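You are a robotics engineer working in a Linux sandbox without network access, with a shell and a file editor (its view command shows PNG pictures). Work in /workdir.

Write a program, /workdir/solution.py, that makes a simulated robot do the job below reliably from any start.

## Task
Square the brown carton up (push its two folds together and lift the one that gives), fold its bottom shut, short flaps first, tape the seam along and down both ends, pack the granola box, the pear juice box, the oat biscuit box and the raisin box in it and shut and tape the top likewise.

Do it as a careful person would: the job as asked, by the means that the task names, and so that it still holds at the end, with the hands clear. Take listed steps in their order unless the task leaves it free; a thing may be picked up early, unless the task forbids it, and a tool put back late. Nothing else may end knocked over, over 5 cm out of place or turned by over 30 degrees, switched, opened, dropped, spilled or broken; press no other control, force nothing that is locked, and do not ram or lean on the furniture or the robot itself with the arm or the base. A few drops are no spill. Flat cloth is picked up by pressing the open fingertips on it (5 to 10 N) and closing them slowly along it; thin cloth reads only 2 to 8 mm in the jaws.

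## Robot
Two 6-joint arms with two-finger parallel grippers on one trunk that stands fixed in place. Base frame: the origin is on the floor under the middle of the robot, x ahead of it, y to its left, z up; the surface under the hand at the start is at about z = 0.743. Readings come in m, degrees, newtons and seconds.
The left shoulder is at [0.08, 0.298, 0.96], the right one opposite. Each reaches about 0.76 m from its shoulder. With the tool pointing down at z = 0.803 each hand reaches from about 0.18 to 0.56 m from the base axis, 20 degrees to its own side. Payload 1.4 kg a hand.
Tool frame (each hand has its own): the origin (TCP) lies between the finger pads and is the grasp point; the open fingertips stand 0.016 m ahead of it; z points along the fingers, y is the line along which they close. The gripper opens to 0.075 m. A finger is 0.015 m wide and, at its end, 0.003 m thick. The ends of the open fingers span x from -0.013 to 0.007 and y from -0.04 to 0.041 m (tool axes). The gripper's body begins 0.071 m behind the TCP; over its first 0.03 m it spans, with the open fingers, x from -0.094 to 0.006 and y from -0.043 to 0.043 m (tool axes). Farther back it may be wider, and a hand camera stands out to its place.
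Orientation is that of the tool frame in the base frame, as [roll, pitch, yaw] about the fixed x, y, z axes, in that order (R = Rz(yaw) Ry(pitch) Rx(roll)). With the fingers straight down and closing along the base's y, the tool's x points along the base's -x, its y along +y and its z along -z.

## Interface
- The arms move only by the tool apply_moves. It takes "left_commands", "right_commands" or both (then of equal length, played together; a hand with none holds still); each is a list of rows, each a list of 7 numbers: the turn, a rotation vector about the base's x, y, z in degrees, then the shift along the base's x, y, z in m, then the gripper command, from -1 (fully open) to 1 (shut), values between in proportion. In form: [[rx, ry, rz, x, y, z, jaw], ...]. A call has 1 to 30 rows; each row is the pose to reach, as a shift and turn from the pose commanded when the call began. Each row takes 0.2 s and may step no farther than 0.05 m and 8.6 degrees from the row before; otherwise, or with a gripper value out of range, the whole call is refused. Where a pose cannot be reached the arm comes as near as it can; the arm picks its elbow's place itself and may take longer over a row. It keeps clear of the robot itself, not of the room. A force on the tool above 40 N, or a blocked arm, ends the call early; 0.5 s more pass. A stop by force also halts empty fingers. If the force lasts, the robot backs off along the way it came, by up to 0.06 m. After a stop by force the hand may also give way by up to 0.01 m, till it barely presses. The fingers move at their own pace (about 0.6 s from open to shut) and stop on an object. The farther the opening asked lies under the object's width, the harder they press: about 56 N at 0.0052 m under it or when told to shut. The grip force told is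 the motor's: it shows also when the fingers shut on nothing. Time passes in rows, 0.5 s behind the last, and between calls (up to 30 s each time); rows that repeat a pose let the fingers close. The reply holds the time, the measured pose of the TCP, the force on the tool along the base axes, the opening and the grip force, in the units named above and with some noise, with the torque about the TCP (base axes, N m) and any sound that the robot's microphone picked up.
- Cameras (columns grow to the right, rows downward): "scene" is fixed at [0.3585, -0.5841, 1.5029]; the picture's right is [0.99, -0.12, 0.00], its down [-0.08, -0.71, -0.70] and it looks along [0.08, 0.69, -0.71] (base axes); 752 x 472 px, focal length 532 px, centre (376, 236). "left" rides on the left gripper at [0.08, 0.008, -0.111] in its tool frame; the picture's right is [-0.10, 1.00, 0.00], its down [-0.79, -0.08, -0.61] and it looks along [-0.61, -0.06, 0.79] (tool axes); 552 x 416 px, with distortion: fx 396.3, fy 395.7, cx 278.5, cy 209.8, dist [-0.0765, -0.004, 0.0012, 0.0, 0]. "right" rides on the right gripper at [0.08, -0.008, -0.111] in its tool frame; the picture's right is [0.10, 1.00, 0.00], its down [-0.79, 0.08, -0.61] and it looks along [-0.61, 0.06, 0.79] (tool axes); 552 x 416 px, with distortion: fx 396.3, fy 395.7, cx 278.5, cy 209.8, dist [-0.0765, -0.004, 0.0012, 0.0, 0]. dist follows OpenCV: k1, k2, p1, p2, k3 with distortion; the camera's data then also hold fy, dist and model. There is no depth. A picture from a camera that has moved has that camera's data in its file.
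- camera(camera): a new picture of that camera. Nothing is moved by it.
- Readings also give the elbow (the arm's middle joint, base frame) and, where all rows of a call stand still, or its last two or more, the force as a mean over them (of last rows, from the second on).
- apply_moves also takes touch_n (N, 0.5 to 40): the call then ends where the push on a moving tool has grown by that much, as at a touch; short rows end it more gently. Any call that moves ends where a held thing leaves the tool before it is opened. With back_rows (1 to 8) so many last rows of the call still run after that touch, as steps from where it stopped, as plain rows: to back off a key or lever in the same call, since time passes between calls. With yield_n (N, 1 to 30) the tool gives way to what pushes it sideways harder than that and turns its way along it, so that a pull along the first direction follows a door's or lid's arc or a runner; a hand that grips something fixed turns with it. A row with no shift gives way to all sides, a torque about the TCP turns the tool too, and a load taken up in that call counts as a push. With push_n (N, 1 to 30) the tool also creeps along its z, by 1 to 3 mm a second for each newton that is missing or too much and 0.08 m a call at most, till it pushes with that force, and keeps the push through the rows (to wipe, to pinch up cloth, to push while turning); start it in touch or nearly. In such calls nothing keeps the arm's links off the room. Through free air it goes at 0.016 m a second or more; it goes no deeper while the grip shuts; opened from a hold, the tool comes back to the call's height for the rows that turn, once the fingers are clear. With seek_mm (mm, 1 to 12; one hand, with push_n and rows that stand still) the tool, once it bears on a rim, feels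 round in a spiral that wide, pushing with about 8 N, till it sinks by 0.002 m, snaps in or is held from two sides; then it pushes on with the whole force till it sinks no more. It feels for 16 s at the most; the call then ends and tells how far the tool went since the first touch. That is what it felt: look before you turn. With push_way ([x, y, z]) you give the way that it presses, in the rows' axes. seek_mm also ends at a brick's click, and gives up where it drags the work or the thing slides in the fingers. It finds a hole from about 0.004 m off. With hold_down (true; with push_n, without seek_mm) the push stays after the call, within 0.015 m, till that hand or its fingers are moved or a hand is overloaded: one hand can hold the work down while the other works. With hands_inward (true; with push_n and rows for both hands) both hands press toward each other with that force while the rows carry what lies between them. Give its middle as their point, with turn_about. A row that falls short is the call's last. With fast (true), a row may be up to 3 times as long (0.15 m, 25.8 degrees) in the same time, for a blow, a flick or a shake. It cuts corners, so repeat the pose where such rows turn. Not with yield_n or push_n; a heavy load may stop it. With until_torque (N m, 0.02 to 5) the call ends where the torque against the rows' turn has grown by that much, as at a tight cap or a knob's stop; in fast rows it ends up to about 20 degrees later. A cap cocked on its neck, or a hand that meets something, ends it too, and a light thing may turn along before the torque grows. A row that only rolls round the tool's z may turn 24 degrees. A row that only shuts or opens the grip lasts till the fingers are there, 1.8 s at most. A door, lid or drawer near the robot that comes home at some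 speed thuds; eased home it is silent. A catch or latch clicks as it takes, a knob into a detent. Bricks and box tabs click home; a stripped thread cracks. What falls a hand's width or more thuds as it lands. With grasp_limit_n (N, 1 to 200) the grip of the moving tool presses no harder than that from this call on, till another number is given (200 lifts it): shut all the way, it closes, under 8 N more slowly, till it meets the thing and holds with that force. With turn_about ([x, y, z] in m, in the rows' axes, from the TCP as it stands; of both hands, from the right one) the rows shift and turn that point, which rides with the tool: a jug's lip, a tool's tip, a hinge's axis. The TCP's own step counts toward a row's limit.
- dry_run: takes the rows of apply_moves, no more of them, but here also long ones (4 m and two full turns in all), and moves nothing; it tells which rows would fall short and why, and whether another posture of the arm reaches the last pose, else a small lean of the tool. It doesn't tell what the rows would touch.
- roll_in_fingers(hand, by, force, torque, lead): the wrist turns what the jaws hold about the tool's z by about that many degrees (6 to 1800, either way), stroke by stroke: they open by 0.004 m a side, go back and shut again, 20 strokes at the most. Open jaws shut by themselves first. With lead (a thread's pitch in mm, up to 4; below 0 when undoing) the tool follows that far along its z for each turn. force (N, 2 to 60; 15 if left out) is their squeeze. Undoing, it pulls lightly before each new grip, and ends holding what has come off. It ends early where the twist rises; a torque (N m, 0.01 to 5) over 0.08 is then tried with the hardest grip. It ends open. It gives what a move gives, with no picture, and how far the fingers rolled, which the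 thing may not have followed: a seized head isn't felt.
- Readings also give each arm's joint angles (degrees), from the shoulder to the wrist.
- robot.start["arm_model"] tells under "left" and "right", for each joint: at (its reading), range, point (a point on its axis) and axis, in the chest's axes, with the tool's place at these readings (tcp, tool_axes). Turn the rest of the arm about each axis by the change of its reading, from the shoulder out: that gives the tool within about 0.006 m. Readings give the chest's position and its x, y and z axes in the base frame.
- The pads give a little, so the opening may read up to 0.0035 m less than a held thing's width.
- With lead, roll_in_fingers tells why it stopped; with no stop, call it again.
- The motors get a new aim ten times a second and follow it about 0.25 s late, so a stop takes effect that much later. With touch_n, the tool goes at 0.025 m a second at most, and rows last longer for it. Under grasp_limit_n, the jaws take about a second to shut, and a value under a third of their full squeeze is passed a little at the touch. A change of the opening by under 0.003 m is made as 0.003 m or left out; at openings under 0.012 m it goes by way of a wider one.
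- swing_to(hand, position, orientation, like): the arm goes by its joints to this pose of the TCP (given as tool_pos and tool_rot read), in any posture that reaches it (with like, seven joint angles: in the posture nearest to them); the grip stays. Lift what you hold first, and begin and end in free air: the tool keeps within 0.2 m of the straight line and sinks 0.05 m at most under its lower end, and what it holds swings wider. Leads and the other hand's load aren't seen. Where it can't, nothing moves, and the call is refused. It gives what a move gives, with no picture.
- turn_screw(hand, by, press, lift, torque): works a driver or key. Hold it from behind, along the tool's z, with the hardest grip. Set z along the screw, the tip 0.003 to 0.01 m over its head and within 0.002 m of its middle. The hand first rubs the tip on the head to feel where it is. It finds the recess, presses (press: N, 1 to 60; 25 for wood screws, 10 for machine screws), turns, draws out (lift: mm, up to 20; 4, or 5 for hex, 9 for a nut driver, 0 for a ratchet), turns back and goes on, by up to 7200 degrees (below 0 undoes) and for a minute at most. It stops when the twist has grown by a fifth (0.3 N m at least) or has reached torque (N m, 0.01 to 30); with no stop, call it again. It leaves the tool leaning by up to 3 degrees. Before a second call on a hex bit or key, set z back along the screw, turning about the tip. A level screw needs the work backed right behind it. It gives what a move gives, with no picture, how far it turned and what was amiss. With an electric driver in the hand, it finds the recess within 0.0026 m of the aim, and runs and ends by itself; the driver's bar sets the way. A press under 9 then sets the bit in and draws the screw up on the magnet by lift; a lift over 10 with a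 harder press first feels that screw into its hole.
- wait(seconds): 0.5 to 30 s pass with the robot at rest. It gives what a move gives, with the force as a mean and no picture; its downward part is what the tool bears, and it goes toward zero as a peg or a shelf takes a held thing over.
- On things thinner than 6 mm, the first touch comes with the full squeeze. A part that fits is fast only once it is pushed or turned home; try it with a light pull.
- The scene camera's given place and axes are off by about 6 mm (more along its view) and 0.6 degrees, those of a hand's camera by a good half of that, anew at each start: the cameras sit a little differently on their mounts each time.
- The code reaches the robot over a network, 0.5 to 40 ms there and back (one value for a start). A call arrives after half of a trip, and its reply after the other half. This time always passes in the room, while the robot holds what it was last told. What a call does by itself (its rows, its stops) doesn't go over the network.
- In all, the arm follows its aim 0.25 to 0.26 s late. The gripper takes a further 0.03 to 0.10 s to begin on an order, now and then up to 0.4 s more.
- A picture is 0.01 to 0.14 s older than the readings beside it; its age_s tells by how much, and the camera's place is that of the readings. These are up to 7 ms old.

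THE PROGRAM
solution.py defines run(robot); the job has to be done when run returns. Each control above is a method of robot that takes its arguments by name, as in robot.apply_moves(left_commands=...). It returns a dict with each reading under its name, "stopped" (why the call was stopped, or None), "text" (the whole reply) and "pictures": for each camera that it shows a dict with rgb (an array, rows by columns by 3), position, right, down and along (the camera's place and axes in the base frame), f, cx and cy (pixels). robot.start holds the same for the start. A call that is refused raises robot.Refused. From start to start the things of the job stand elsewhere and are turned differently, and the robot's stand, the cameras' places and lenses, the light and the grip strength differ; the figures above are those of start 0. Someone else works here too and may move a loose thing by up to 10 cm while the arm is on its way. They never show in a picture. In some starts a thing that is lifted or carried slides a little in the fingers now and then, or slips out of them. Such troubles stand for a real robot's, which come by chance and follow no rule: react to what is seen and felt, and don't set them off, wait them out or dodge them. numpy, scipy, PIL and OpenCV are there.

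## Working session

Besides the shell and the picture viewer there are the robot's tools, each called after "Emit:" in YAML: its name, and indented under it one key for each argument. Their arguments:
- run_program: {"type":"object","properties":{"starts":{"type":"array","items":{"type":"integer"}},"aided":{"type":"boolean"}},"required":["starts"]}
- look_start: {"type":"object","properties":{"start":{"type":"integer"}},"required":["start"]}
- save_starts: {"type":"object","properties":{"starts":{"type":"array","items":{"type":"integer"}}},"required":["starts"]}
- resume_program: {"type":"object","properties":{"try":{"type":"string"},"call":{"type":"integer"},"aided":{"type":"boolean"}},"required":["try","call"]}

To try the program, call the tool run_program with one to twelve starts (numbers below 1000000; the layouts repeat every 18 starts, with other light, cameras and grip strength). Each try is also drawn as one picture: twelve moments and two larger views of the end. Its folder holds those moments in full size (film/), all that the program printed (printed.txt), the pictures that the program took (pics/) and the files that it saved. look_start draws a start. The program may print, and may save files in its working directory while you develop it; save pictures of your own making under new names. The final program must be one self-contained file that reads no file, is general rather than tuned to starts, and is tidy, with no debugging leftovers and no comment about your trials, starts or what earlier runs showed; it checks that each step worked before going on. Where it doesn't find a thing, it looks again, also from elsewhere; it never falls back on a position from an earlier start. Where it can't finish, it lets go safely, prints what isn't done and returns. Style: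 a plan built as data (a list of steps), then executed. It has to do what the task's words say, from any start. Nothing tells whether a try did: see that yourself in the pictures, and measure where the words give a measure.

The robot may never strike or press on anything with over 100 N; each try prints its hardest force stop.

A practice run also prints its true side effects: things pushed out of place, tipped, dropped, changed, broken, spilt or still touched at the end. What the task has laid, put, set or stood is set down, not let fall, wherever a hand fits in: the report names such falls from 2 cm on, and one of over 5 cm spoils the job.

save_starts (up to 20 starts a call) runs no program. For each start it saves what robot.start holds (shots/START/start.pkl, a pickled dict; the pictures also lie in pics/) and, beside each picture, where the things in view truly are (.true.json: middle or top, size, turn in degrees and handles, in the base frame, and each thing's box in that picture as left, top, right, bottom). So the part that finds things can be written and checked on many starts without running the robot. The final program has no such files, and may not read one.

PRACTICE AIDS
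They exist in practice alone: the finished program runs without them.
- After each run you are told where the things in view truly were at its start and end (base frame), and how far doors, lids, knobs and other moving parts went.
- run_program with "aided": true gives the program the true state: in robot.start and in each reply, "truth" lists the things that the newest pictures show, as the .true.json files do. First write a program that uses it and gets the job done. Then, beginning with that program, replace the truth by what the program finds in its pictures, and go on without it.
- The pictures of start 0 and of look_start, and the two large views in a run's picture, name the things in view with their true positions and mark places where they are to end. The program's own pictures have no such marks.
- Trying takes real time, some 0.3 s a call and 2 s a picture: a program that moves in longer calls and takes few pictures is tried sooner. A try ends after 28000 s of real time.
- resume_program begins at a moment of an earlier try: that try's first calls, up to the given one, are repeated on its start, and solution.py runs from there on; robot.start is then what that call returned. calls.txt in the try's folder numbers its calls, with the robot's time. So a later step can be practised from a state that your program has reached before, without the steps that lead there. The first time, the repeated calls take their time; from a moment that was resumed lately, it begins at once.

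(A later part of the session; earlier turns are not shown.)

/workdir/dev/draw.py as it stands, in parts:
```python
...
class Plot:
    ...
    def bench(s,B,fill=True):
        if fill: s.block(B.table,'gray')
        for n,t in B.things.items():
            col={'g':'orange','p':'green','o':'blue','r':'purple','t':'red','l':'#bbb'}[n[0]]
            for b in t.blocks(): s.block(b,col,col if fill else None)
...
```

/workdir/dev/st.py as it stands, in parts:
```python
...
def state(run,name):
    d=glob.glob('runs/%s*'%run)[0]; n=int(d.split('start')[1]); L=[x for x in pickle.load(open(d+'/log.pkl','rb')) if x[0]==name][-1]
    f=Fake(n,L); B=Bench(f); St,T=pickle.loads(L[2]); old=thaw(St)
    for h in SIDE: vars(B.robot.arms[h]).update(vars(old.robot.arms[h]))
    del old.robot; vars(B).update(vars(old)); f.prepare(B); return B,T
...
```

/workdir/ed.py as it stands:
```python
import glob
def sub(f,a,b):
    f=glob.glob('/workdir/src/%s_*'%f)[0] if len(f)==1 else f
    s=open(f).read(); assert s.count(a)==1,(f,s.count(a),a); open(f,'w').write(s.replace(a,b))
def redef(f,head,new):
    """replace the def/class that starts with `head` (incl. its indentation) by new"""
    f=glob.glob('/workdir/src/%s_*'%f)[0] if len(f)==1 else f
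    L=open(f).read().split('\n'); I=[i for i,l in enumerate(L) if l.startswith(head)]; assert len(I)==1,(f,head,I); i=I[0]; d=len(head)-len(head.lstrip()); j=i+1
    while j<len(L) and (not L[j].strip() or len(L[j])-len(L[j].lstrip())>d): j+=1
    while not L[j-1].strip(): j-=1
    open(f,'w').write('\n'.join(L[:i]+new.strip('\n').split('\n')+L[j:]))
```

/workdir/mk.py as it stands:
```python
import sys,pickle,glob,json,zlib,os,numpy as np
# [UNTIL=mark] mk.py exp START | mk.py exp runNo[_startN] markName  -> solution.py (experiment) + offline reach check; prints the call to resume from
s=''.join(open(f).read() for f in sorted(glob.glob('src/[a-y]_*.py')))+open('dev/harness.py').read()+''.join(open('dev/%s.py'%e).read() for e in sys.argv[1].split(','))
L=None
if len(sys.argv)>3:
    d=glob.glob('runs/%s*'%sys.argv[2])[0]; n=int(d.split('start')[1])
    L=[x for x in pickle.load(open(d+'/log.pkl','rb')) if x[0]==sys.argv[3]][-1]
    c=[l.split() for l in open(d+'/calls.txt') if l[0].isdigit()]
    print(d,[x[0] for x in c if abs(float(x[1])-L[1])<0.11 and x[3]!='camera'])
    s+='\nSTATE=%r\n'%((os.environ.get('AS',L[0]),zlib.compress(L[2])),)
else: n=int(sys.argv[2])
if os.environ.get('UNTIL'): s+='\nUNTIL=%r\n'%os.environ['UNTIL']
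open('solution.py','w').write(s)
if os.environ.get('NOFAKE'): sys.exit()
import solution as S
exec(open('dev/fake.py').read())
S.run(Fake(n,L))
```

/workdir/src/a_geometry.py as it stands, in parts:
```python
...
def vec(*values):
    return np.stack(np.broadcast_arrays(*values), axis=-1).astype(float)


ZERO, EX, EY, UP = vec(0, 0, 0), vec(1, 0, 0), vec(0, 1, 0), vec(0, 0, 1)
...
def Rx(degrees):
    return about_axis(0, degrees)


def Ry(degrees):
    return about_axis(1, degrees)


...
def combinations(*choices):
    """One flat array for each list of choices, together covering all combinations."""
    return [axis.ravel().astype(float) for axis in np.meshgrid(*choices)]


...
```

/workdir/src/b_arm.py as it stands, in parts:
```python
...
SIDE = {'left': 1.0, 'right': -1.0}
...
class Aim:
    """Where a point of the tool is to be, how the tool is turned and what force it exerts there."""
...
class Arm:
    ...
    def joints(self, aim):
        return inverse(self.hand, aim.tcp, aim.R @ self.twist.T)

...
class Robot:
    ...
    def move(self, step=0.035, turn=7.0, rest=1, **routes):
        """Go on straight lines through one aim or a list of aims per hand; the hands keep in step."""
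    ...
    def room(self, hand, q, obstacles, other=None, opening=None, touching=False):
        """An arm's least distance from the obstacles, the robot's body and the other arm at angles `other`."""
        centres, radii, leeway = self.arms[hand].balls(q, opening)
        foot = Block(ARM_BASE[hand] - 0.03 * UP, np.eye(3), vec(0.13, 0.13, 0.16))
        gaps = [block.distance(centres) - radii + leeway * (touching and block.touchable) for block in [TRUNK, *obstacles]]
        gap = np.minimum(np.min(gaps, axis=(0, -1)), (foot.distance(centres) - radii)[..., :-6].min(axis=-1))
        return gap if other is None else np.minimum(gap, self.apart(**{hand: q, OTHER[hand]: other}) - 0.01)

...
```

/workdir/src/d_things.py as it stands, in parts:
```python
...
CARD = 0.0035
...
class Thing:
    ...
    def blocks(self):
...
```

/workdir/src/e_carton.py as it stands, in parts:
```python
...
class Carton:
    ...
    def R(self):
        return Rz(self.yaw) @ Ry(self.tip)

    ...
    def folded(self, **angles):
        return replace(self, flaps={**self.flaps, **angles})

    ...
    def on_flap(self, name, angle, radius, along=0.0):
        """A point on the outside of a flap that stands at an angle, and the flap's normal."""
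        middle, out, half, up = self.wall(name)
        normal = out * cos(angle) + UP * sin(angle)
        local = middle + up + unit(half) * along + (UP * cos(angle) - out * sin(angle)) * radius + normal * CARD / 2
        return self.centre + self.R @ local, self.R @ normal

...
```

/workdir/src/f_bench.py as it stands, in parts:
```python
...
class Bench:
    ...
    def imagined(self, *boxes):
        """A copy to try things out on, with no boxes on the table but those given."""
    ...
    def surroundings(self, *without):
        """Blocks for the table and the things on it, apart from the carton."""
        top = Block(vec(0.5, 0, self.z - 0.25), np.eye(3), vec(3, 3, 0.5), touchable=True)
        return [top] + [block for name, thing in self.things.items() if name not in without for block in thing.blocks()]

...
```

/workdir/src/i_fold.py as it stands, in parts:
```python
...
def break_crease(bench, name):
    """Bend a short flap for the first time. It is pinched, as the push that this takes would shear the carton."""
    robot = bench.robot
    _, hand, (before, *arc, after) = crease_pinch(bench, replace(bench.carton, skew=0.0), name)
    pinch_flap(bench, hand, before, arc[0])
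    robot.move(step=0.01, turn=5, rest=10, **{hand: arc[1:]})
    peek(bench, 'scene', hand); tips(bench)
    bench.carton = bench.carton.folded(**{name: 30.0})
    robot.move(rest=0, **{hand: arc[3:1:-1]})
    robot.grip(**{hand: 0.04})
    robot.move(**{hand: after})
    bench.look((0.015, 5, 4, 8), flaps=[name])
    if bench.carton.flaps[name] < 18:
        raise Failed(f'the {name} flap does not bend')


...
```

```bash
cd /workdir && cat src/e_carton.py src/f_bench.py src/g_shift.py
```

```text
# ---------------------------------------------------------------- the carton

WALLS = {'near': 180, 'far': 0, 'left': 90, 'right': -90}       # where each wall faces, in the carton's axes
LONG_FLAPS = ('near', 'far')
FOLDED_FLAT = -88.0


@dataclass
class Carton:
    """The carton's own x runs across it, y along its seam and z toward the end that is being closed."""
    place: np.ndarray             # on the table, under the middle of its body
    yaw: float = 0.0              # 0 with the seam running from the robot's right to its left
    tip: float = -90.0            # 0 with that end up, -90 with it toward the robot, -180 with it down
    skew: float = FOLDED_FLAT     # 0 when it is square
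    based: bool = False           # whether the other end is taped shut
    flaps: dict = field(default_factory=lambda: dict.fromkeys(WALLS, 0.0))     # 0 open, 90 shut

    @property
    def flat(self):
        return self.skew < -80

    @property
    def R(self):
        return Rz(self.yaw) @ Ry(self.tip)

    @property
    def centre(self):
        below = HEIGHT / 2 + (CARD / 2 if self.based and self.tip >= -90 else FLAP)
        across = WIDTH / 2 * cos(self.skew) + CARD / 2
        return self.place + UP * (below * abs(cos(self.tip)) + across * abs(sin(self.tip)))

    def at(self, x, y, z):
        return self.centre + turned(self.R, vec(x, y, z))

    def moved(self, by):
        return replace(self, place=self.place + by)

    def folded(self, **angles):
        return replace(self, flaps={**self.flaps, **angles})

    def shut(self):
        return self.folded(**dict.fromkeys(WALLS, 90.0))

    def toward(self, goal, shift, turn):
        return replace(self, place=self.place + (goal.place - self.place) * shift,
                       yaw=self.yaw + (goal.yaw - self.yaw) * turn, tip=self.tip + (goal.tip - self.tip) * turn)

    def wall(self, name):
        """In the carton's axes: a wall's middle, its normal, half its breadth, and the way to its upper crease."""
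        if name in LONG_FLAPS:
            side = cos(WALLS[name])
            return side * WIDTH / 2 * Rz(self.skew)[:, 0], side * EX, LENGTH / 2 * EY, HEIGHT / 2 * UP
        along, out, _ = Rz(self.skew).T
        return SIDE[name] * LENGTH / 2 * EY, SIDE[name] * out, WIDTH / 2 * along, (HEIGHT / 2 - CARD) * UP

    def on_flap(self, name, angle, radius, along=0.0):
        """A point on the outside of a flap that stands at an angle, and the flap's normal."""
        middle, out, half, up = self.wall(name)
        normal = out * cos(angle) + UP * sin(angle)
        local = middle + up + unit(half) * along + (UP * cos(angle) - out * sin(angle)) * radius + normal * CARD / 2
        return self.centre + self.R @ local, self.R @ normal

    def panels(self):
        """For each wall: itself, its flap at the end being closed, and its other flap."""
        parts = []
        for name, angle in self.flaps.items():
            middle, out, half, up = self.wall(name)
            crease = half - 0.003 * unit(half)
            parts += [panel(middle - half - up, 2 * half, 2 * up),
                      panel(middle - crease + up, 2 * crease, FLAP * (UP * cos(angle) - out * sin(angle))),
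                      panel(middle - crease - up, 2 * crease, -FLAP * (out if self.based else UP))]
        return self.centre + np.array(parts) @ self.R.T

    def blocks(self, solid=True):
        if self.flat:
            return [replace(Thing(FLAT, self.place, self.yaw - 90).blocks()[0], touchable=True)]
        blocks = [Block(self.centre, self.R, vec(WIDTH * cos(self.skew), LENGTH, HEIGHT), True)] if solid else []
        for a, b, c, d in self.panels():
            x, y = unit(b - a), unit(d - a)
            blocks.append(Block((a + c) / 2, np.array([x, y, np.cross(x, y)]).T, vec(norm(b - a), norm(d - a), CARD), True))
        return blocks

    def half_extent(self):
        """Half the size of its footprint, across and along the seam."""
        across = HEIGHT / 2 + FLAP if self.tip == -90 else WIDTH / 2
        return vec(across, LENGTH / 2 + WIDTH / 2 * abs(sin(self.skew)), 0)

    def footprint(self):
        return Block(self.place, Rz(self.yaw), 2 * self.half_extent() + UP)

    def outline(self):
        x, y = combinations(np.linspace(-1, 1, 7), np.linspace(-1, 1, 11))
        return self.place + turned(Rz(self.yaw), vec(x, y, 0) * self.half_extent())

    def fitted(self, views, doubt, view_doubt):
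        """The carton moved and folded to where its edges are seen; doubt is for place, yaw, skew and flaps."""
        def changed(x):
            return replace(self, place=self.place + x[:3], yaw=self.yaw + x[3], skew=self.skew + x[4],
                           flaps={name: angle + by for (name, angle), by in zip(self.flaps.items(), x[5:])})

        place, yaw, skew, flaps = doubt
        fit = fit_model(views, lambda x: changed(x).panels(), np.zeros(9), [place, place, 0.002, yaw, skew] + [flaps] * 4,
                        view_doubt, lambda tones: looks_like('card', tones))
        return changed(fit.values), fit


# ---------------------------------------------------------------- the bench: what is where

NOMINAL_TABLE = 0.74
CAMERAS = ('left', 'right', 'scene')
SURVEY_AZIMUTHS = [(50, 45), (20, 15), (-10, -20), (-35, -55), (-60, -85), (-42, 30)]


class Bench:
    """The robot, its eyes and what they have found."""

    def __init__(self, api):
        self.robot, self.eyes = Robot(api), Eyes()
        self.things, self.table, self.carton, self.gun_home = {}, None, None, None
        self.z = NOMINAL_TABLE
        self.held = {}                             # for a thing in the jaws: the hand and its grasp
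        self.packed = {}                           # the boxes in the carton, in the carton's axes

    def imagined(self, *boxes):
        """A copy to try things out on, with no boxes on the table but those given."""
        bench = copy.copy(self)
        bench.robot = copy.copy(self.robot)
        bench.robot.arms = {hand: copy.copy(arm) for hand, arm in self.robot.arms.items()}
        bench.things = {thing.name: thing for thing in (*self.things.values(), *boxes)
                        if thing.name not in BOXES or any(thing is box for box in boxes)}
        return bench

    def loose_boxes(self):
        return sorted((self.things[name] for name in BOXES if name in self.things),
                      key=lambda box: norm(box.place - ARM_BASE['left']))

    def from_edge(self, points):
        """How far inside the table's outline points lie."""
        return np.min(self.table.size[:2] / 2 - np.abs((points - self.table.centre) @ self.table.R)[..., :2], axis=-1)

    def free_round(self, carton, on_table=True):
        """How far a carton stays from the things on the table and from toppling off it."""
        feet = carton.place + turned(Rz(carton.yaw), direction(np.arange(0, 360, 90)) * vec(0.07, carton.half_extent()[1], 0))
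        return min(self.from_edge(feet).min() + 0.01 if on_table else 1.0,
                   distance_to(self.surroundings()[1:], carton.outline() + 0.02 * UP).min())

    def surroundings(self, *without):
        """Blocks for the table and the things on it, apart from the carton."""
        top = Block(vec(0.5, 0, self.z - 0.25), np.eye(3), vec(3, 3, 0.5), touchable=True)
        return [top] + [block for name, thing in self.things.items() if name not in without for block in thing.blocks()]

    def obstacles(self, *without):
        return self.surroundings(*without) + (self.carton.blocks() if self.carton else [])

    def view(self, camera):
        robot = self.robot
        balls = [np.c_[arm.balls(arm.q)[:2]] for hand, arm in robot.arms.items() if hand != camera]
        opening = robot.opening(camera) if camera in SIDE else 0.0
        return self.eyes.adjust(View(camera, robot.picture(camera), opening, np.vstack(balls)))

    def trust_camera(self, hand, error):
        """A hand's camera is off because the hand is: from now on, aim the hand accordingly."""
        camera_axes = np.array([[-0.10, -0.79, -0.61], [1.0, -0.08, -0.06], [0.0, -0.61, 0.79]])
        mirror = vec(1, SIDE[hand], 1)[:, None] * vec(SIDE[hand], 1, 1)
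        self.robot.arms[hand].twist = from_rotvec(camera_axes * mirror @ error[:3])

    def lookout(self, hand, target, aside=0.0):
        """A pose high above the table from which a hand's camera sees the target past its fingers."""
        azimuth = heading(target - ARM_BASE[hand]) + aside
        aims = self.robot.arms[hand].aim_at(vec(azimuth, -15, np.arange(72, 114, 3), 85, 0, 0))
        sight = unit(target - aims.p - aims.R @ CAMERA)
        return aims[np.argmax(np.sum(sight * (aims.R @ vec(-0.48, 0, 0.88)), axis=-1))]

    def resting(self, hand):
        return self.lookout(hand, vec(0.45, 0.45 * SIDE[hand], self.z))

    def facing(self, hand, target, normal):
        """A pose from which a hand's camera sees a surface as squarely as it can."""
        azimuth, dip, roll, distance = combinations(range(-180, 180, 20), range(20, 81, 15), range(-180, 180, 45), (0.22, 0.3))
        sight = slant(azimuth, dip, roll)
        aims = Aim(target - distance[:, None] * sight[..., 2], sight @ Ry(30), point=CAMERA)
        spare = self.robot.comfort(hand, [(aims, self.obstacles(), self.robot.arms[OTHER[hand]].q)], FULL_OPENING)
        return aims[np.argmax(np.minimum(spare, 0.055) - 0.03 * np.maximum(sight[..., 2] @ normal, -0.7) - np.abs(roll) / 30000)]

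    def tour(self, obstacles):
        """Pictures of the whole table, each time from slightly different places."""
        robot, views, aside = self.robot, [], self.robot.random.uniform(-5, 5)
        for azimuths in SURVEY_AZIMUTHS:
            robot.travel(obstacles, 0.0, **{hand: robot.arms[hand].aim_at(vec(azimuth + aside, -8, 103, 85, 0, 0))
                                            for hand, azimuth in zip(SIDE, azimuths)})
            views += [self.view(hand) for hand in SIDE] + [self.view('scene') for _ in range(azimuths[1] in (45, -85))]
        return views

    def survey(self):
        """Look the whole table over, and learn how the cameras and the hands are off."""
        self.eyes = Eyes()
        things, self.table = self.eyes.survey(self.tour(self.obstacles()), self.z)
        missing = [name for name in (FLAT, GUN, *BOXES) if name not in things]
        if missing:
            raise Failed(f'not found: {", ".join(missing)}')
        flat = things.pop(FLAT)
        self.things, self.z, self.gun_home = things, flat.place[2], things[GUN]
        self.carton = Carton(flat.place, wrap(flat.yaw + 90))
        for hand in SIDE:
            self.trust_camera(hand, self.eyes.error[hand])

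    def fit_carton(self, views, guess, doubt):
        if not guess.flat:
            return guess.fitted(views, doubt, self.eyes.doubt(views))
        (flat,), fit = self.eyes.fit_things(views, [Thing(FLAT, guess.place, guess.yaw - 90)], doubt[:2])
        return replace(guess, place=flat.place, yaw=flat.yaw + 90), fit

    def glance(self, doubt, guesses=None, flaps=()):
        """Find the carton in pictures taken from where the hands are; the flaps named may stand at any angle."""
        def best(*attempts):
            results.extend(self.fit_carton(views, *attempt) for attempt in attempts)
            return max(results, key=lambda result: result[1].evidence * result[1].support)

        views, results = [self.view(camera) for camera in CAMERAS], []
        guesses = guesses or [self.carton]
        carton, fit = best(*((guess, doubt) for guess in guesses))
        if fit.support < (0.6 if carton.flat else 0.45):
            carton, fit = best(*((replace(guesses[0], place=guesses[0].place + vec(x, y, 0), yaw=guesses[0].yaw + turn),
                                  (0.025, 10, *doubt[2:]))
                                 for x, y, turn in itertools.product((-0.07, 0, 0.07), (-0.07, 0, 0.07), (-20, 0, 20))))
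        for name in flaps:
            carton, fit = best(*((carton.folded(**{name: angle}), (0.004, 1, 1, 5)) for angle in np.arange(-15.0, 91, 15)))
        if fit.support < 0.38:
            raise Failed('the carton does not look as expected')
        self.carton = replace(carton, place=carton.place * LEVEL + self.z * UP)
        for view, error in zip(views, fit.errors):
            view.correct(error)
        return views, fit

    def look(self, doubt=(0.02, 6, 2, 6), guesses=None, flaps=()):
        """Draw both hands back and find the carton."""
        self.robot.travel(self.obstacles(), FULL_OPENING, **{hand: self.lookout(hand, self.carton.centre) for hand in SIDE})
        return self.glance(doubt, guesses, flaps)

    def spot(self, name, views):
        """Whether a thing is found in some pictures."""
        known = self.things[name]
        for view in views:
            view.ignore(self.carton.panels()[:0 if self.carton.flat else None])
        thing = self.eyes.locate(views, name, self.z, known)
        if thing:
            self.things[name] = Thing(name, thing.place * LEVEL + self.z * UP,
                                      known.yaw + wrap(thing.yaw - known.yaw, 360 if name == GUN else 180))
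        print('   spot', name, errs_of(self))
        return thing is not None

    def search(self, name):
        """Look for a thing all over the table."""
        if not self.spot(name, self.tour(self.obstacles(name))):
            raise Failed(f'the {name} is not found')

    def find(self, name, hand):
        """Find a thing from where a hand is; where it is not in sight, search for it."""
        if not self.spot(name, [self.view(hand), self.view('scene')]):
            self.search(name)
            raise Failed(f'the {name} was not where it had been')
        return self.things[name]


# ---------------------------------------------------------------- moving the carton between two fingertips

ENOUGH = 0.02       # room to spare beyond which one posture is as good as another


def side_of(carton, bearing):
    """Where a fingertip meets the side of the carton that faces a bearing, and which way it pushes."""
    height = 0.0 if carton.flat else carton.centre[2] - carton.place[2] + 0.02 * abs(cos(carton.tip))
    return (carton.place + Rz(carton.yaw) @ (direction(bearing) * carton.half_extent()) + height * UP,
            -direction(carton.yaw + bearing))


def slips(aims):
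    """Which fingertips would meet the card with their narrow side, which does not grip."""
    return np.abs(aims.R[..., 0] @ unit(aims.force)) > 0.2


def two_tip_hold(bench, path, bearing):
    """The best way for both hands to hold the carton along a path, the left one on the side facing a bearing."""
    robot, stages, least = bench.robot, [{} for _ in path], 1.0
    swivel, dip, roll, share = combinations(range(-90, 91, 15), (25, 40, 55, 70, 85), (0, 180), (0, 0.5, 1))
    for hand, facing in (('left', bearing), ('right', bearing + 180)):
        tests = []
        for carton, stage in zip(path, stages):
            spot, inward = side_of(carton, facing)
            R = slant(path[0].yaw + facing + 180 + swivel + share * (carton.yaw - path[0].yaw), dip)
            other = robot.arms['left'].joints(stage['left'])[0] if stage else None
            tests.append((Aim(spot, R @ Rz(heading(inward @ R) + 90 + roll), inward), bench.surroundings() + carton.blocks(), other))
        ends = [(aims.shifted(0.03 * (UP - aims.force)), *rest) for aims, *rest in (tests[0], tests[-1])]
        spare = robot.comfort(hand, tests + ends, 0.0)
        # A tip that leans into its push rises as the wrist gives, and would slip over a flat carton.
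        awkward = np.abs(cos(swivel) * sin(2 * dip)) / 100 if path[0].flat else np.abs(dip - 45) / 30000
        best = np.argmax(np.minimum(spare, ENOUGH) - awkward - np.abs(swivel) / 30000)
        least = min(least, spare[best])
        for stage, (aims, *_) in zip(stages, tests):
            stage[hand] = aims[best]
    return least, stages


def miss_between(carton, goal):
    return norm((carton.place - goal.place) * LEVEL) + 0.003 * abs(carton.yaw - goal.yaw)


def plan_shift(bench, goal):
    """The path that brings the carton nearest to the goal in one hold, and the hands' aims along it."""
    start, things = bench.carton, bench.surroundings()[1:]
    spots = [replace(goal, place=goal.place + vec(x, y, 0)) for x, y in ((0, 0), (-0.06, 0), (-0.1, 0.06))]
    paths = [[start.toward(spot, shift * min(1, k * haste), turn * k ** haste) for k in np.linspace(0, 1, 5)]
             for spot in spots for shift, turn, haste in zip(*combinations((1, 0.5), (1, 0.65, 0.35, 0), (1, 2)))]
    options = []
    for path in sorted(paths, key=lambda path: miss_between(path[-1], goal)):
        gaps = [distance_to(things, carton.outline() + 0.01 * UP).min() for carton in path]
        if (min(gaps) < min(0.008, gaps[0] - 0.003) or bench.table.distance(path[-1].place - 0.1 * UP) > -0.07
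                or miss_between(path[-1], goal) > 0.9 * miss_between(start, goal)):
            continue
        for bearing in (90, 0, 180) if start.flat or start.tip != -90 else (90,):
            options.append((*two_tip_hold(bench, path, bearing), path))
            if options[-1][0] > 0.012:
                return options[-1][1:]
    if not options or max(option[0] for option in options) < 0:
        raise Failed('there is no way to slide the carton')
    return max(options, key=lambda option: option[0])[1:]


def each(stage, change):
    return {hand: change(aim) for hand, aim in stage.items()}


def land_on_table(bench, stage):
    """Bring shut fingertips down on the table; gives how far above their aims they come to rest."""
    robot = bench.robot
    robot.travel(bench.obstacles(), 0.0, **each(stage, lambda aim: aim.shifted(0.06 * UP)))
    robot.move(rest=0, **each(stage, lambda aim: aim.shifted(0.022 * UP)))
    robot.move(step=0.005, rest=2, **each(stage, lambda aim: aim.shifted(-0.006 * UP)))
    return {hand: (robot.place(hand) - aim.p) * UP for hand, aim in stage.items()}


def shift_carton(bench, goal):
    """Slide and turn the carton on the table, as far toward the goal as one hold allows."""
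    robot, carton = bench.robot, bench.carton
    stages, path = plan_shift(bench, replace(carton, place=goal.place, yaw=goal.yaw))
    beside = each(stages[0], lambda aim: aim.shifted(-0.028 * aim.force))
    if carton.flat:
        rise = land_on_table(bench, beside)
        stages = [{hand: aim.shifted(rise[hand], aim.force) for hand, aim in stage.items()} for stage in stages]
    else:
        robot.travel(bench.obstacles(), 0.0, **beside)
    squeeze, press = (7, 3 * UP) if carton.flat else (6 if carton.based else 3.5, ZERO)
    held = [each(stage, lambda aim: replace(aim, force=squeeze * aim.force - press)) for stage in stages]
    robot.follow([each(stages[0], lambda aim: replace(aim, force=-press)), held[0]], step=0.005)
    off, inward = {hand: robot.place(hand) - held[0][hand].p for hand in SIDE}, stages[0]['left'].force
    shoved = sum(off.values()) / 2 @ inward * inward
    ends = {hand: held[-1][hand].p + Rz(path[-1].yaw - carton.yaw) @ (off[hand] - shoved) for hand in SIDE}
    bench.carton = path[-1]
    robot.follow(held[1:], step=0.014)
    for _ in range(3):
        lag = {hand: (ends[hand] - robot.place(hand)) * LEVEL for hand in SIDE}
        print('      lag', *[(v * 1000).round() for v in lag.values()])
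        if not 0.004 < max(map(norm, lag.values())) < 0.07:
            break
        robot.move(step=0.008, **{hand: robot.aim(hand).shifted(lag[hand], robot.aim(hand).force) for hand in SIDE})
    robot.move(step=0.012, **each(stages[-1], lambda aim: aim.shifted(-0.03 * aim.force)))
    robot.move(rest=0, **each(stages[-1], lambda aim: aim.shifted(0.03 * (UP - aim.force))))
    bench.look()
```

```bash
cd /workdir && cat src/h_square.py src/m_station.py src/y_plan.py dev/st.py
```

```text
# ---------------------------------------------------------------- squaring the carton and turning it

PADDLE = vec(0.006, 0, 0.012)      # the narrow side of the shut fingertips
OUT_OF_SQUARE = 6


def at_folds(flat, wall, force=0.0, gap=0.0):
    """Aims at both folds of a carton that lay flat, once its right wall has risen by an angle."""
    R = Rz(flat.yaw)
    left = flat.place + R @ vec(0, 0.207 + gap, 0)
    right = flat.place + R @ vec(0, -0.037 - gap - 0.17 * cos(wall), 0.17 * sin(wall))
    push = unit(left - right) * force
    paddle = Rx(max(-25, 8 - 0.35 * wall)) @ Ry(-0.15 * wall) @ slant(0.2 * max(0, wall - 60) - 75, 90)
    return {'left': Aim(left, R @ slant(-65, 42, -70), -push * LEVEL - 3 * UP * (gap == 0)),
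            'right': Aim(right - 0.006 * UP * min(1, wall / 8), R @ paddle, push - 2 * UP * (gap + wall == 0), PADDLE)}


def spring_open(robot, stages):
    """Push the folds together and lift the right one until the carton gives."""
    robot.follow(stages(*((0, force) for force in (0, 1, 2, 3, 5, 8))), step=0.005)
    for lift, force in ((8, 30), (12, 33), (16, 36)):
        robot.follow(stages(*((lift, force - less) for less in (20, 10, 5, 2, 0))), step=0.01, rest=3)
        robot.follow(stages((lift + 4, force - 4), (lift + 8, force - 10), (lift + 14, 15), (36, 10)), step=0.012)
        if norm(robot.place('left') - robot.place('right')) < 0.408:
            return
        print('      no give at', force)
        robot.follow(stages((20, 10), (0, 8)), step=0.012)
    raise Failed('the carton does not give')


def raise_walls(bench, flat):
    """Bring the lying carton's short walls upright, with the left fingertip as a stop at its lower fold."""
    robot, leftward = bench.robot, flat.R[:, 1]
    begin = 0 if bench.carton.flat else max(0, 80 + bench.carton.skew)
    rise = land_on_table(bench, at_folds(flat, begin, gap=0.028))

    def stages(*schedule):
        return [{hand: aim.shifted(rise[hand] * (hand == 'left' or wall == 0), aim.force)
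                 for hand, aim in at_folds(flat, wall, force).items()} for wall, force in schedule]

    if begin < 25:
        spring_open(robot, stages)
    else:
        robot.follow(stages((begin, 3)), step=0.005)
    bench.carton = replace(flat.moved(0.085 * leftward), skew=10.0)
    robot.follow(stages(*((wall, 10 - 0.06 * wall) for wall in np.linspace(max(begin, 42), 100, 7))), step=0.012)
    robot.move(left=[robot.aim('left').shifted(away * leftward + up * UP) for away, up in ((0.02, 0.01), (0.05, 0.07), (0.15, 0.18))])


def set_creases(bench, flat):
    """Push the right wall well past upright and hold it there, so that it springs back to square."""
    robot, leftward = bench.robot, flat.R[:, 1]

    def paddle(wall, slide=0.025, force=ZERO):
        return replace(at_folds(flat.moved(slide * leftward), wall)['right'], force=force)

    robot.move(right=[paddle(105 + 35 * k ** 1.2, 0.04 * k - 0.015, -7 * UP) for k in np.linspace(0, 1, 5)], step=0.012, rest=25)
    bench.carton = replace(flat.moved(0.15 * leftward), skew=0.0)
    robot.move(right=[paddle(wall) for wall in np.linspace(135, 70, 5)], step=0.02)
    robot.move(right=robot.aim('right').shifted(0.03 * UP - 0.05 * leftward))


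def room_to_square(bench, flat):
    leftward = Rz(flat.yaw)[:, 1]
    stages = [at_folds(flat, 0, gap=0.028), *(at_folds(flat, wall) for wall in (0, 50, 100, 140))]
    spare = min(bench.robot.comfort(hand, [(stage[hand].shifted(0.01 * UP), bench.surroundings()) for stage in stages], 0.0)[0]
                for hand in SIDE)
    tube = replace(flat.moved(0.15 * leftward), skew=0.0)
    return min(spare, bench.free_round(flat.moved(0.09 * leftward), on_table=False), bench.free_round(tube),
               max(room_to_stand(bench, tube), 0.006))


def flattened(carton):
    """Where a lying carton would be if it fell flat."""
    return replace(carton.moved(-WIDTH / 2 * (1 + sin(carton.skew)) * carton.R[:, 1]), skew=FOLDED_FLAT)


def square_up(bench):
    if bench.carton.flat:
        bring_carton(bench, (0.45, -0.2, 0), room_to_square)
    if bench.carton.skew < -OUT_OF_SQUARE:
        flat = flattened(bench.carton)
        raise_walls(bench, flat)
        set_creases(bench, flat)
        bench.look((0.02, 6, 6, 2), [replace(bench.carton, skew=skew) for skew in (0.0, -15.0)] + [flat])
    if bench.carton.skew < -OUT_OF_SQUARE:
        raise Failed('the carton springs back')


def pinch_flap(bench, hand, before, pinch):
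    robot = bench.robot
    robot.travel(bench.obstacles(), 0.05, **{OTHER[hand]: bench.resting(OTHER[hand]), hand: before})
    robot.settle(hand)
    robot.move(step=0.015, **{hand: pinch})
    robot.grip(**{hand: 0.0})
    if not 0.001 < robot.opening(hand) < 0.01:
        robot.grip(**{hand: 0.05})
        raise Failed('the flap is not between the fingers')


def on_far_flap(carton, pitch, out=0.0):
    """The right hand's aim for pinching the far long flap; its fingers are pitched as if the carton were."""
    return Aim(carton.at(WIDTH / 2, 0.06, HEIGHT / 2 + FLAP - 0.022 + out),
               Rz(carton.yaw) @ Ry(pitch) @ Rx(-30) @ Rz(-90), point=ZERO)


def raising(bench, lying):
    """The carton once it stands, and the right hand's aims: before the pinch, along the arc, down, and after it."""
    standing = replace(lying.moved(-0.03 * direction(lying.yaw)), tip=0.0)
    start, end = on_far_flap(lying, 103), on_far_flap(standing, 169)
    aims = [on_far_flap(lying, 110, 0.05).shifted(0.008 * UP)]
    for k in np.linspace(0, 1, 9):
        p = (start.p + (end.p - 0.027 * standing.R[:, 0] - start.p) * k * k) * LEVEL
        height = (end.p[2] - bench.z) * sin(70 * k) + (start.p[2] - bench.z) * cos(70 * k)
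        aims.append(replace(start.toward(end, k), p=p + (bench.z + height) * UP))
    return standing, aims + [end.shifted(-0.007 * standing.R[:, 0]),
                             on_far_flap(standing, 160).shifted(standing.R @ vec(-0.027, -0.05, 0.06))]


def room_to_stand(bench, lying):
    standing, aims = raising(bench, lying)
    return min(bench.free_round(standing),
               bench.robot.comfort('right', [(aim, bench.surroundings()) for aim in aims[::2]], 0.05)[0])


def stand_up(bench):
    """Lift the lying carton by its upper flap until it stands with that end up."""
    robot = bench.robot
    bring_carton(bench, (0.45, -0.07, 0), room_to_stand)
    standing, (before, pinch, *arc, down, after) = raising(bench, bench.carton)
    pinch_flap(bench, 'right', before, pinch)
    robot.relax('right')
    robot.move(right=arc, turn=5, step=0.02, rest=0)
    bench.carton = standing
    robot.move(right=down, step=0.008, rest=2)
    robot.grip(right=0.05)
    robot.move(right=after)
    bench.look()


# ---------------------------------------------------------------- making room for a piece of work

def choose_station(bench, usual, room_for):
    """Where a piece of work is best done, and a test for whether a box hinders it there.

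    usual is the (x, y, yaw) that suits the arms; room_for(bench, carton) gives the room that the work has to spare.
    """
    carton, bare = bench.carton, bench.imagined()

    def hinders(station, spare, box):
        with_box = bench.imagined(box)
        gaps = [distance_to(box.blocks(), carton.toward(station, k, k).outline() + 0.02 * UP).min() for k in np.linspace(0, 1, 5)]
        return min(gaps) < min(0.02, gaps[0] - 0.002) or room_for(with_box, station) < min(spare - 0.001, 0.012)

    options = [(0.08 + math.hypot(x, y) + 0.003 * abs(turn),
                replace(carton, place=vec(usual[0] + x, usual[1] + y, bench.z), yaw=usual[2] + turn))
               for x, y, turn in zip(*combinations(np.arange(-3, 5) * 0.03, np.arange(-5, 7) * 0.04, range(-30, 31, 10)))]
    least, best = math.inf, None
    for cost, station in [(0.0, carton)] + sorted(options, key=lambda option: option[0]):
        if cost > least or bare.free_round(station) < (0.005 if station is carton else 0.02):
            continue
        spare = room_for(bare, station)
        cost += 10 * max(0.0, 0.016 - spare)
        if spare > 0 and cost < least:
            test = functools.partial(hinders, station, spare)
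            cost += 0.07 * sum(map(test, bench.loose_boxes()))
            if cost < least:
                least, best = cost, (station, test)
    if best is None:
        raise Failed('there is no place on the table for this work')
    return best


def bring_carton(bench, usual, room_for):
    """Bring the carton to where a piece of work can be done, and clear away the boxes that hinder it."""
    station, hinders = choose_station(bench, usual, room_for)
    for box in filter(hinders, bench.loose_boxes()):
        move_box(bench, box.name, lambda moved: not hinders(moved))
    for _ in range(5):
        if miss_between(bench.carton, station) < 0.03 and room_for(bench, bench.carton) > 0:
            return
        shift_carton(bench, station)
    raise Failed('the carton does not get to where there is room')


# ---------------------------------------------------------------- the plan

ATTEMPTS = 5


def back_off(bench, hand):
    """Draw a hand out of whatever it is at, always toward more room."""
    robot = bench.robot
    obstacles = bench.surroundings(*bench.held) + (bench.carton.blocks(solid=False) if bench.carton else [])
    aims = [robot.aim(hand).shifted(ZERO)]
    ways = unit(vec(*combinations((-1, 0, 1), (-1, 0, 1), (0.1, 1))))
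    for _ in range(8):
        options = aims[-1].shifted(0.025 * ways)
        spare = robot.comfort(hand, [(options, obstacles, robot.arms[OTHER[hand]].q)])
        best = np.argmax(spare + 0.01 * ways @ (UP - options.R[:, 2]) - (robot.arms[hand].joints(options)[1] < 0))
        if robot.arms[hand].joints(options[best])[1] < 0:
            break
        aims.append(options[best])
        if spare[best] > 0.055:
            break
    robot.relax(hand)
    robot.move(step=0.012, **{hand: aims})


def recover(bench):
    """After a mishap: draw back, put down what is still held, and find what has moved."""
    for hand in SIDE:
        back_off(bench, hand)
    for name, (hand, grasp) in list(bench.held.items()):
        if sits_in_jaws(bench, hand, name):
            put_down(bench, hand, grasp, bench.things[name])
        else:
            let_go(bench, name)
            bench.search(name)
    if bench.carton:
        bench.look(flaps=() if bench.carton.tip else WALLS)


def look_round(bench):
    bench.survey()


def clear_hands(bench):
    bench.robot.travel(bench.obstacles(), FULL_OPENING, **{hand: bench.resting(hand) for hand in SIDE})


PLAN = [('look the table over', look_round),
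        ('square the carton up', square_up),
        ('stand it up, bottom uppermost', stand_up),
        ('fold the short bottom flaps', fold_short_flaps),
        ('fold the long bottom flaps', fold_long_flaps),
        ('tape the bottom', tape_seam),
        ('turn the carton over', turn_over),
        *(('pack a box', pack_a_box) for _ in BOXES),
        ('fold the short top flaps', fold_short_flaps),
        ('fold the long top flaps', fold_long_flaps),
        ('tape the top', tape_seam),
        ('put the tape gun back', put_gun_back),
        ('draw the hands clear', clear_hands)]


def works(bench, what, action):
    try:
        action(bench)
    except (Failed, bench.robot.api.Refused) as mishap:
        print(f'{what}: {mishap}')
        return False
    return True


def carry_out(bench, what, action):
    for _ in range(ATTEMPTS):
        if works(bench, what, action):
            return True
        if not any(works(bench, 'recover', recover) for _ in range(3)):
            break
    return False


def run(robot):
    bench = Bench(robot)
    for i, step in enumerate(PLAN):
        if not carry_out(bench, *step):
            works(bench, *PLAN[-1])
            print('Not done:', '; '.join(what for what, _ in PLAN[i:-1]))
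            return
import pickle,glob,solution as S
from solution import *
exec(open('dev/fake.py').read())
def state(run,name):
    d=glob.glob('runs/%s*'%run)[0]; n=int(d.split('start')[1]); L=[x for x in pickle.load(open(d+'/log.pkl','rb')) if x[0]==name][-1]
    f=Fake(n,L); B=Bench(f); St,T=pickle.loads(L[2]); old=thaw(St)
    for h in SIDE: vars(B.robot.arms[h]).update(vars(old.robot.arms[h]))
    del old.robot; vars(B).update(vars(old)); f.prepare(B); return B,T
exec(open('dev/draw.py').read())
VAR=sorted([n for n in pickle.load(open('dev/maps.pkl','rb')) if n!=24],key=lambda n:(n%18,n))
def fresh(n):
    f=Fake(n); B=Bench(Spy(f)); B.robot.api.bot=B.robot; f.prepare(B); B.survey(); return B
```

```bash
cd /workdir && NOFAKE=1 python3 mk.py p 17 >/dev/null; cat > /tmp/c1.py <<'E'
exec(open('dev/st.py').read())
B,T=state('075_start17','stand')
bare=B.imagined()
np.set_printoptions(linewidth=200,suppress=True,precision=3)
carton=replace(B.carton,place=vec(.43,-.06,B.z),yaw=0.,skew=0.)
print(carton)
lean, along = combinations(range(0, 61, 10), (-0.03, -0.01, 0.01, 0.03))
for name in SIDE:
  for hand in SIDE:
    print(name,hand)
    for angle, radius in ((0, 0.115), (0, 0.07), (15, 0.07), (30, 0.07), (45, 0.07), (60, 0.07), (30, 0.115)):
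        spot, normal = carton.on_flap(name, angle, radius)
        aims = Aim(spot - CARD / 2 * normal + along[:, None] * carton.R[:, 0], carton.R @ Rx(SIDE[name] * angle) @ Ry(180 - lean), point=ZERO)
        q,sl=B.robot.arms[hand].joints(aims)
        r=B.robot.room(hand,q,bare.surroundings() + carton.folded(**{name: 90.0}).blocks(),opening=.03,touching=True)
        print(angle,radius,'slack',sl[7:14].round(),'room',(r[7:14]*1000).round())
E
python3 /tmp/c1.py
```

```text
Carton(place=array([ 0.43, -0.06,  0.73]), yaw=0.0, tip=0.0, skew=0.0, based=False, flaps={'near': np.float64(1.3405900562985376), 'far': np.float64(0.4193528611497045), 'left': np.float64(-1.2661159390186265), 'right': np.float64(1.1920518502525121)})
left left
0 0.115 slack [-22.  -9.  11.  26.  41.  55.  51.] room [73. 92. 91. 80. 66. 54. 45.]
0 0.07 slack [-14.   8.  23.  37.  51.  58.  51.] room [48. 64. 53. 45. 40. 27. 14.]
15 0.07 slack [-23. -18.   5.  21.  37.  46.  40.] room [39. 54. 49. 42. 31. 18.  5.]
30 0.07 slack [-42. -28. -20.  -0.  21.  35.  31.] room [ 18.  23.  31.  31.  17.   3. -10.]
45 0.07 slack [-61. -48. -33. -23.  -3.  26.  22.] room [ -3.  -0.   3.   8.   9.  -3. -13.]
60 0.07 slack [-77. -66. -52. -36. -27.   4.  14.] room [-19. -20. -24. -21. -23. -29. -27.]
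30 0.115 slack [-60. -47. -32. -17.   2.  27.  30.] room [13. 21. 31. 42. 48. 37. 25.]
left right
0 0.115 slack [-50. -36. -20.  -6.  15.  34.  40.] room [32. 48. 66. 79. 66. 54. 45.]
0 0.07 slack [-37. -22.  -6.  12.  30.  48.  40.] room [36. 47. 52. 45. 40. 27. 14.]
15 0.07 slack [-7. 10. 28. 45. 57. 58. 49.] room [36. 54. 49. 42. 31. 18.  5.]
30 0.07 slack [22. 40. 53. 65. 68. 61. 54.] room [ 19.  36.  36.  31.  17.   3. -10.]
45 0.07 slack [47. 57. 65. 60. 53. 47. 42.] room [  1.  17.  21.  19.   9.  -3. -13.]
60 0.07 slack [35. 43. 53. 47. 40. 36. 33.] room [-18.  -2. -11.  -5. -18. -29. -27.]
30 0.115 slack [15. 32. 45. 57. 69. 63. 56.] room [55. 69. 69. 59. 48. 37. 25.]
right left
0 0.115 slack [-96. -83. -69. -55. -39. -23.  -6.] room [-11.  -1.  11.  24.  37.  49.  48.]
0 0.07 slack [-85. -71. -57. -42. -27. -11.   6.] room [-15.  -7.   1.   8.  13.  17.  14.]
15 0.07 slack [-50. -34. -19.  -6.  11.  25.  39.] room [18. 26. 34. 40. 31. 18.  5.]
30 0.07 slack [-14.   4.  20.  35.  49.  61.  50.] room [ 23.  36.  36.  31.  17.   3. -10.]
45 0.07 slack [21. 40. 57. 58. 57. 56. 57.] room [  1.  17.  21.  19.   9.  -3. -13.]
60 0.07 slack [43. 52. 53. 50. 49. 48. 45.] room [-18.  -2. -11.  -4. -19. -29. -27.]
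30 0.115 slack [-17.  -2.  17.  32.  47.  60.  52.] room [51. 69. 69. 59. 48. 37. 25.]
right right
0 0.115 slack [-9.  7. 21. 35. 49. 59. 48.] room [86. 92. 91. 80. 66. 54. 45.]
0 0.07 slack [ 4. 19. 32. 45. 59. 50. 39.] room [48. 64. 53. 45. 40. 27. 14.]
15 0.07 slack [-6. 10. 24. 38. 53. 54. 44.] room [37. 54. 49. 42. 31. 18.  5.]
30 0.07 slack [-24.  -3.  13.  29.  43.  40.  39.] room [ 19.  36.  36.  31.  17.   3. -10.]
45 0.07 slack [-36. -22.  -1.  17.  31.  28.  28.] room [  8.  17.  21.  19.   9.  -3. -13.]
60 0.07 slack [-46. -41. -23.  -0.  20.  18.  19.] room [-14. -29. -38. -30. -16. -29. -27.]
30 0.115 slack [-33. -27.  -1.  16.  34.  39.  36.] room [46. 60. 69. 59. 48. 37. 25.]
```

```bash
cd /workdir && python3 - <<'E'
exec(open('ed.py').read())
sub('i',"((0, 0.115), (0, 0.07), (15, 0.07), (30, 0.07), (45, 0.07), (60, 0.07), (30, 0.115))","((0, 0.115), (0, 0.073), (12, 0.073), (25, 0.073), (38, 0.073), (50, 0.073), (25, 0.115))")
sub('i',"robot.move(rest=0, **{hand: arc[3:1:-1]})","robot.move(rest=0, **{hand: arc[3:1:-1]})")
sub('i',"bench.carton = bench.carton.folded(**{name: 30.0})","bench.carton = bench.carton.folded(**{name: 25.0})")
E
sed -i 's/flaps\[name\] < 18/flaps[name] < 14/' src/i_fold.py
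UNTIL=flip python3 mk.py p 075_start17 stand
```

```text
runs/075_start17 ['82']
5 38) -> (0.45 -0.15 48) spare 0.021
  > pick_up tape gun (0.40 -0.52 20) off -0.060 dip 80
      probe -15 -15
      probe -7 -7
      probe 1 1
      probe 9 9
      probe 17 17
      probe 25 25
      probe 33 33
      probe 41 41
      probe 49 49
      probe 57 57
tape the bottom: the tape gun hangs askew
  > put_down (0.40 -0.52 20)
  > choose_station (0.45 -0.15 38) -> (0.45 -0.15 48) spare 0.021
  > pick_up tape gun (0.40 -0.52 20) off -0.060 dip 80
      probe -15 -15
      probe -7 -7
      probe 1 1
      probe 9 9
      probe 17 17
      probe 25 25
      probe 33 33
      probe 41 41
      probe 49 49
      probe 57 57
tape the bottom: the tape gun hangs askew
  > put_down (0.40 -0.52 20)
  > choose_station (0.45 -0.15 38) -> (0.45 -0.15 48) spare 0.021
  > pick_up tape gun (0.40 -0.52 20) off -0.060 dip 80
      probe -15 -15
      probe -7 -7
      probe 1 1
      probe 9 9
      probe 17 17
      probe 25 25
      probe 33 33
      probe 41 41
      probe 49 49
      probe 57 57
tape the bottom: the tape gun hangs askew
  > put_down (0.40 -0.52 20)
  > choose_station (0.45 -0.15 38) -> (0.45 -0.15 48) spare 0.021
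  > pick_up tape gun (0.40 -0.52 20) off -0.060 dip 80
      probe -15 -15
      probe -7 -7
      probe 1 1
      probe 9 9
      probe 17 17
      probe 25 25
      probe 33 33
      probe 41 41
      probe 49 49
      probe 57 57
tape the bottom: the tape gun hangs askew
  > put_down (0.40 -0.52 20)
GAVE UP (Failed) at tape
== mark end 642.5 cpu 8
```

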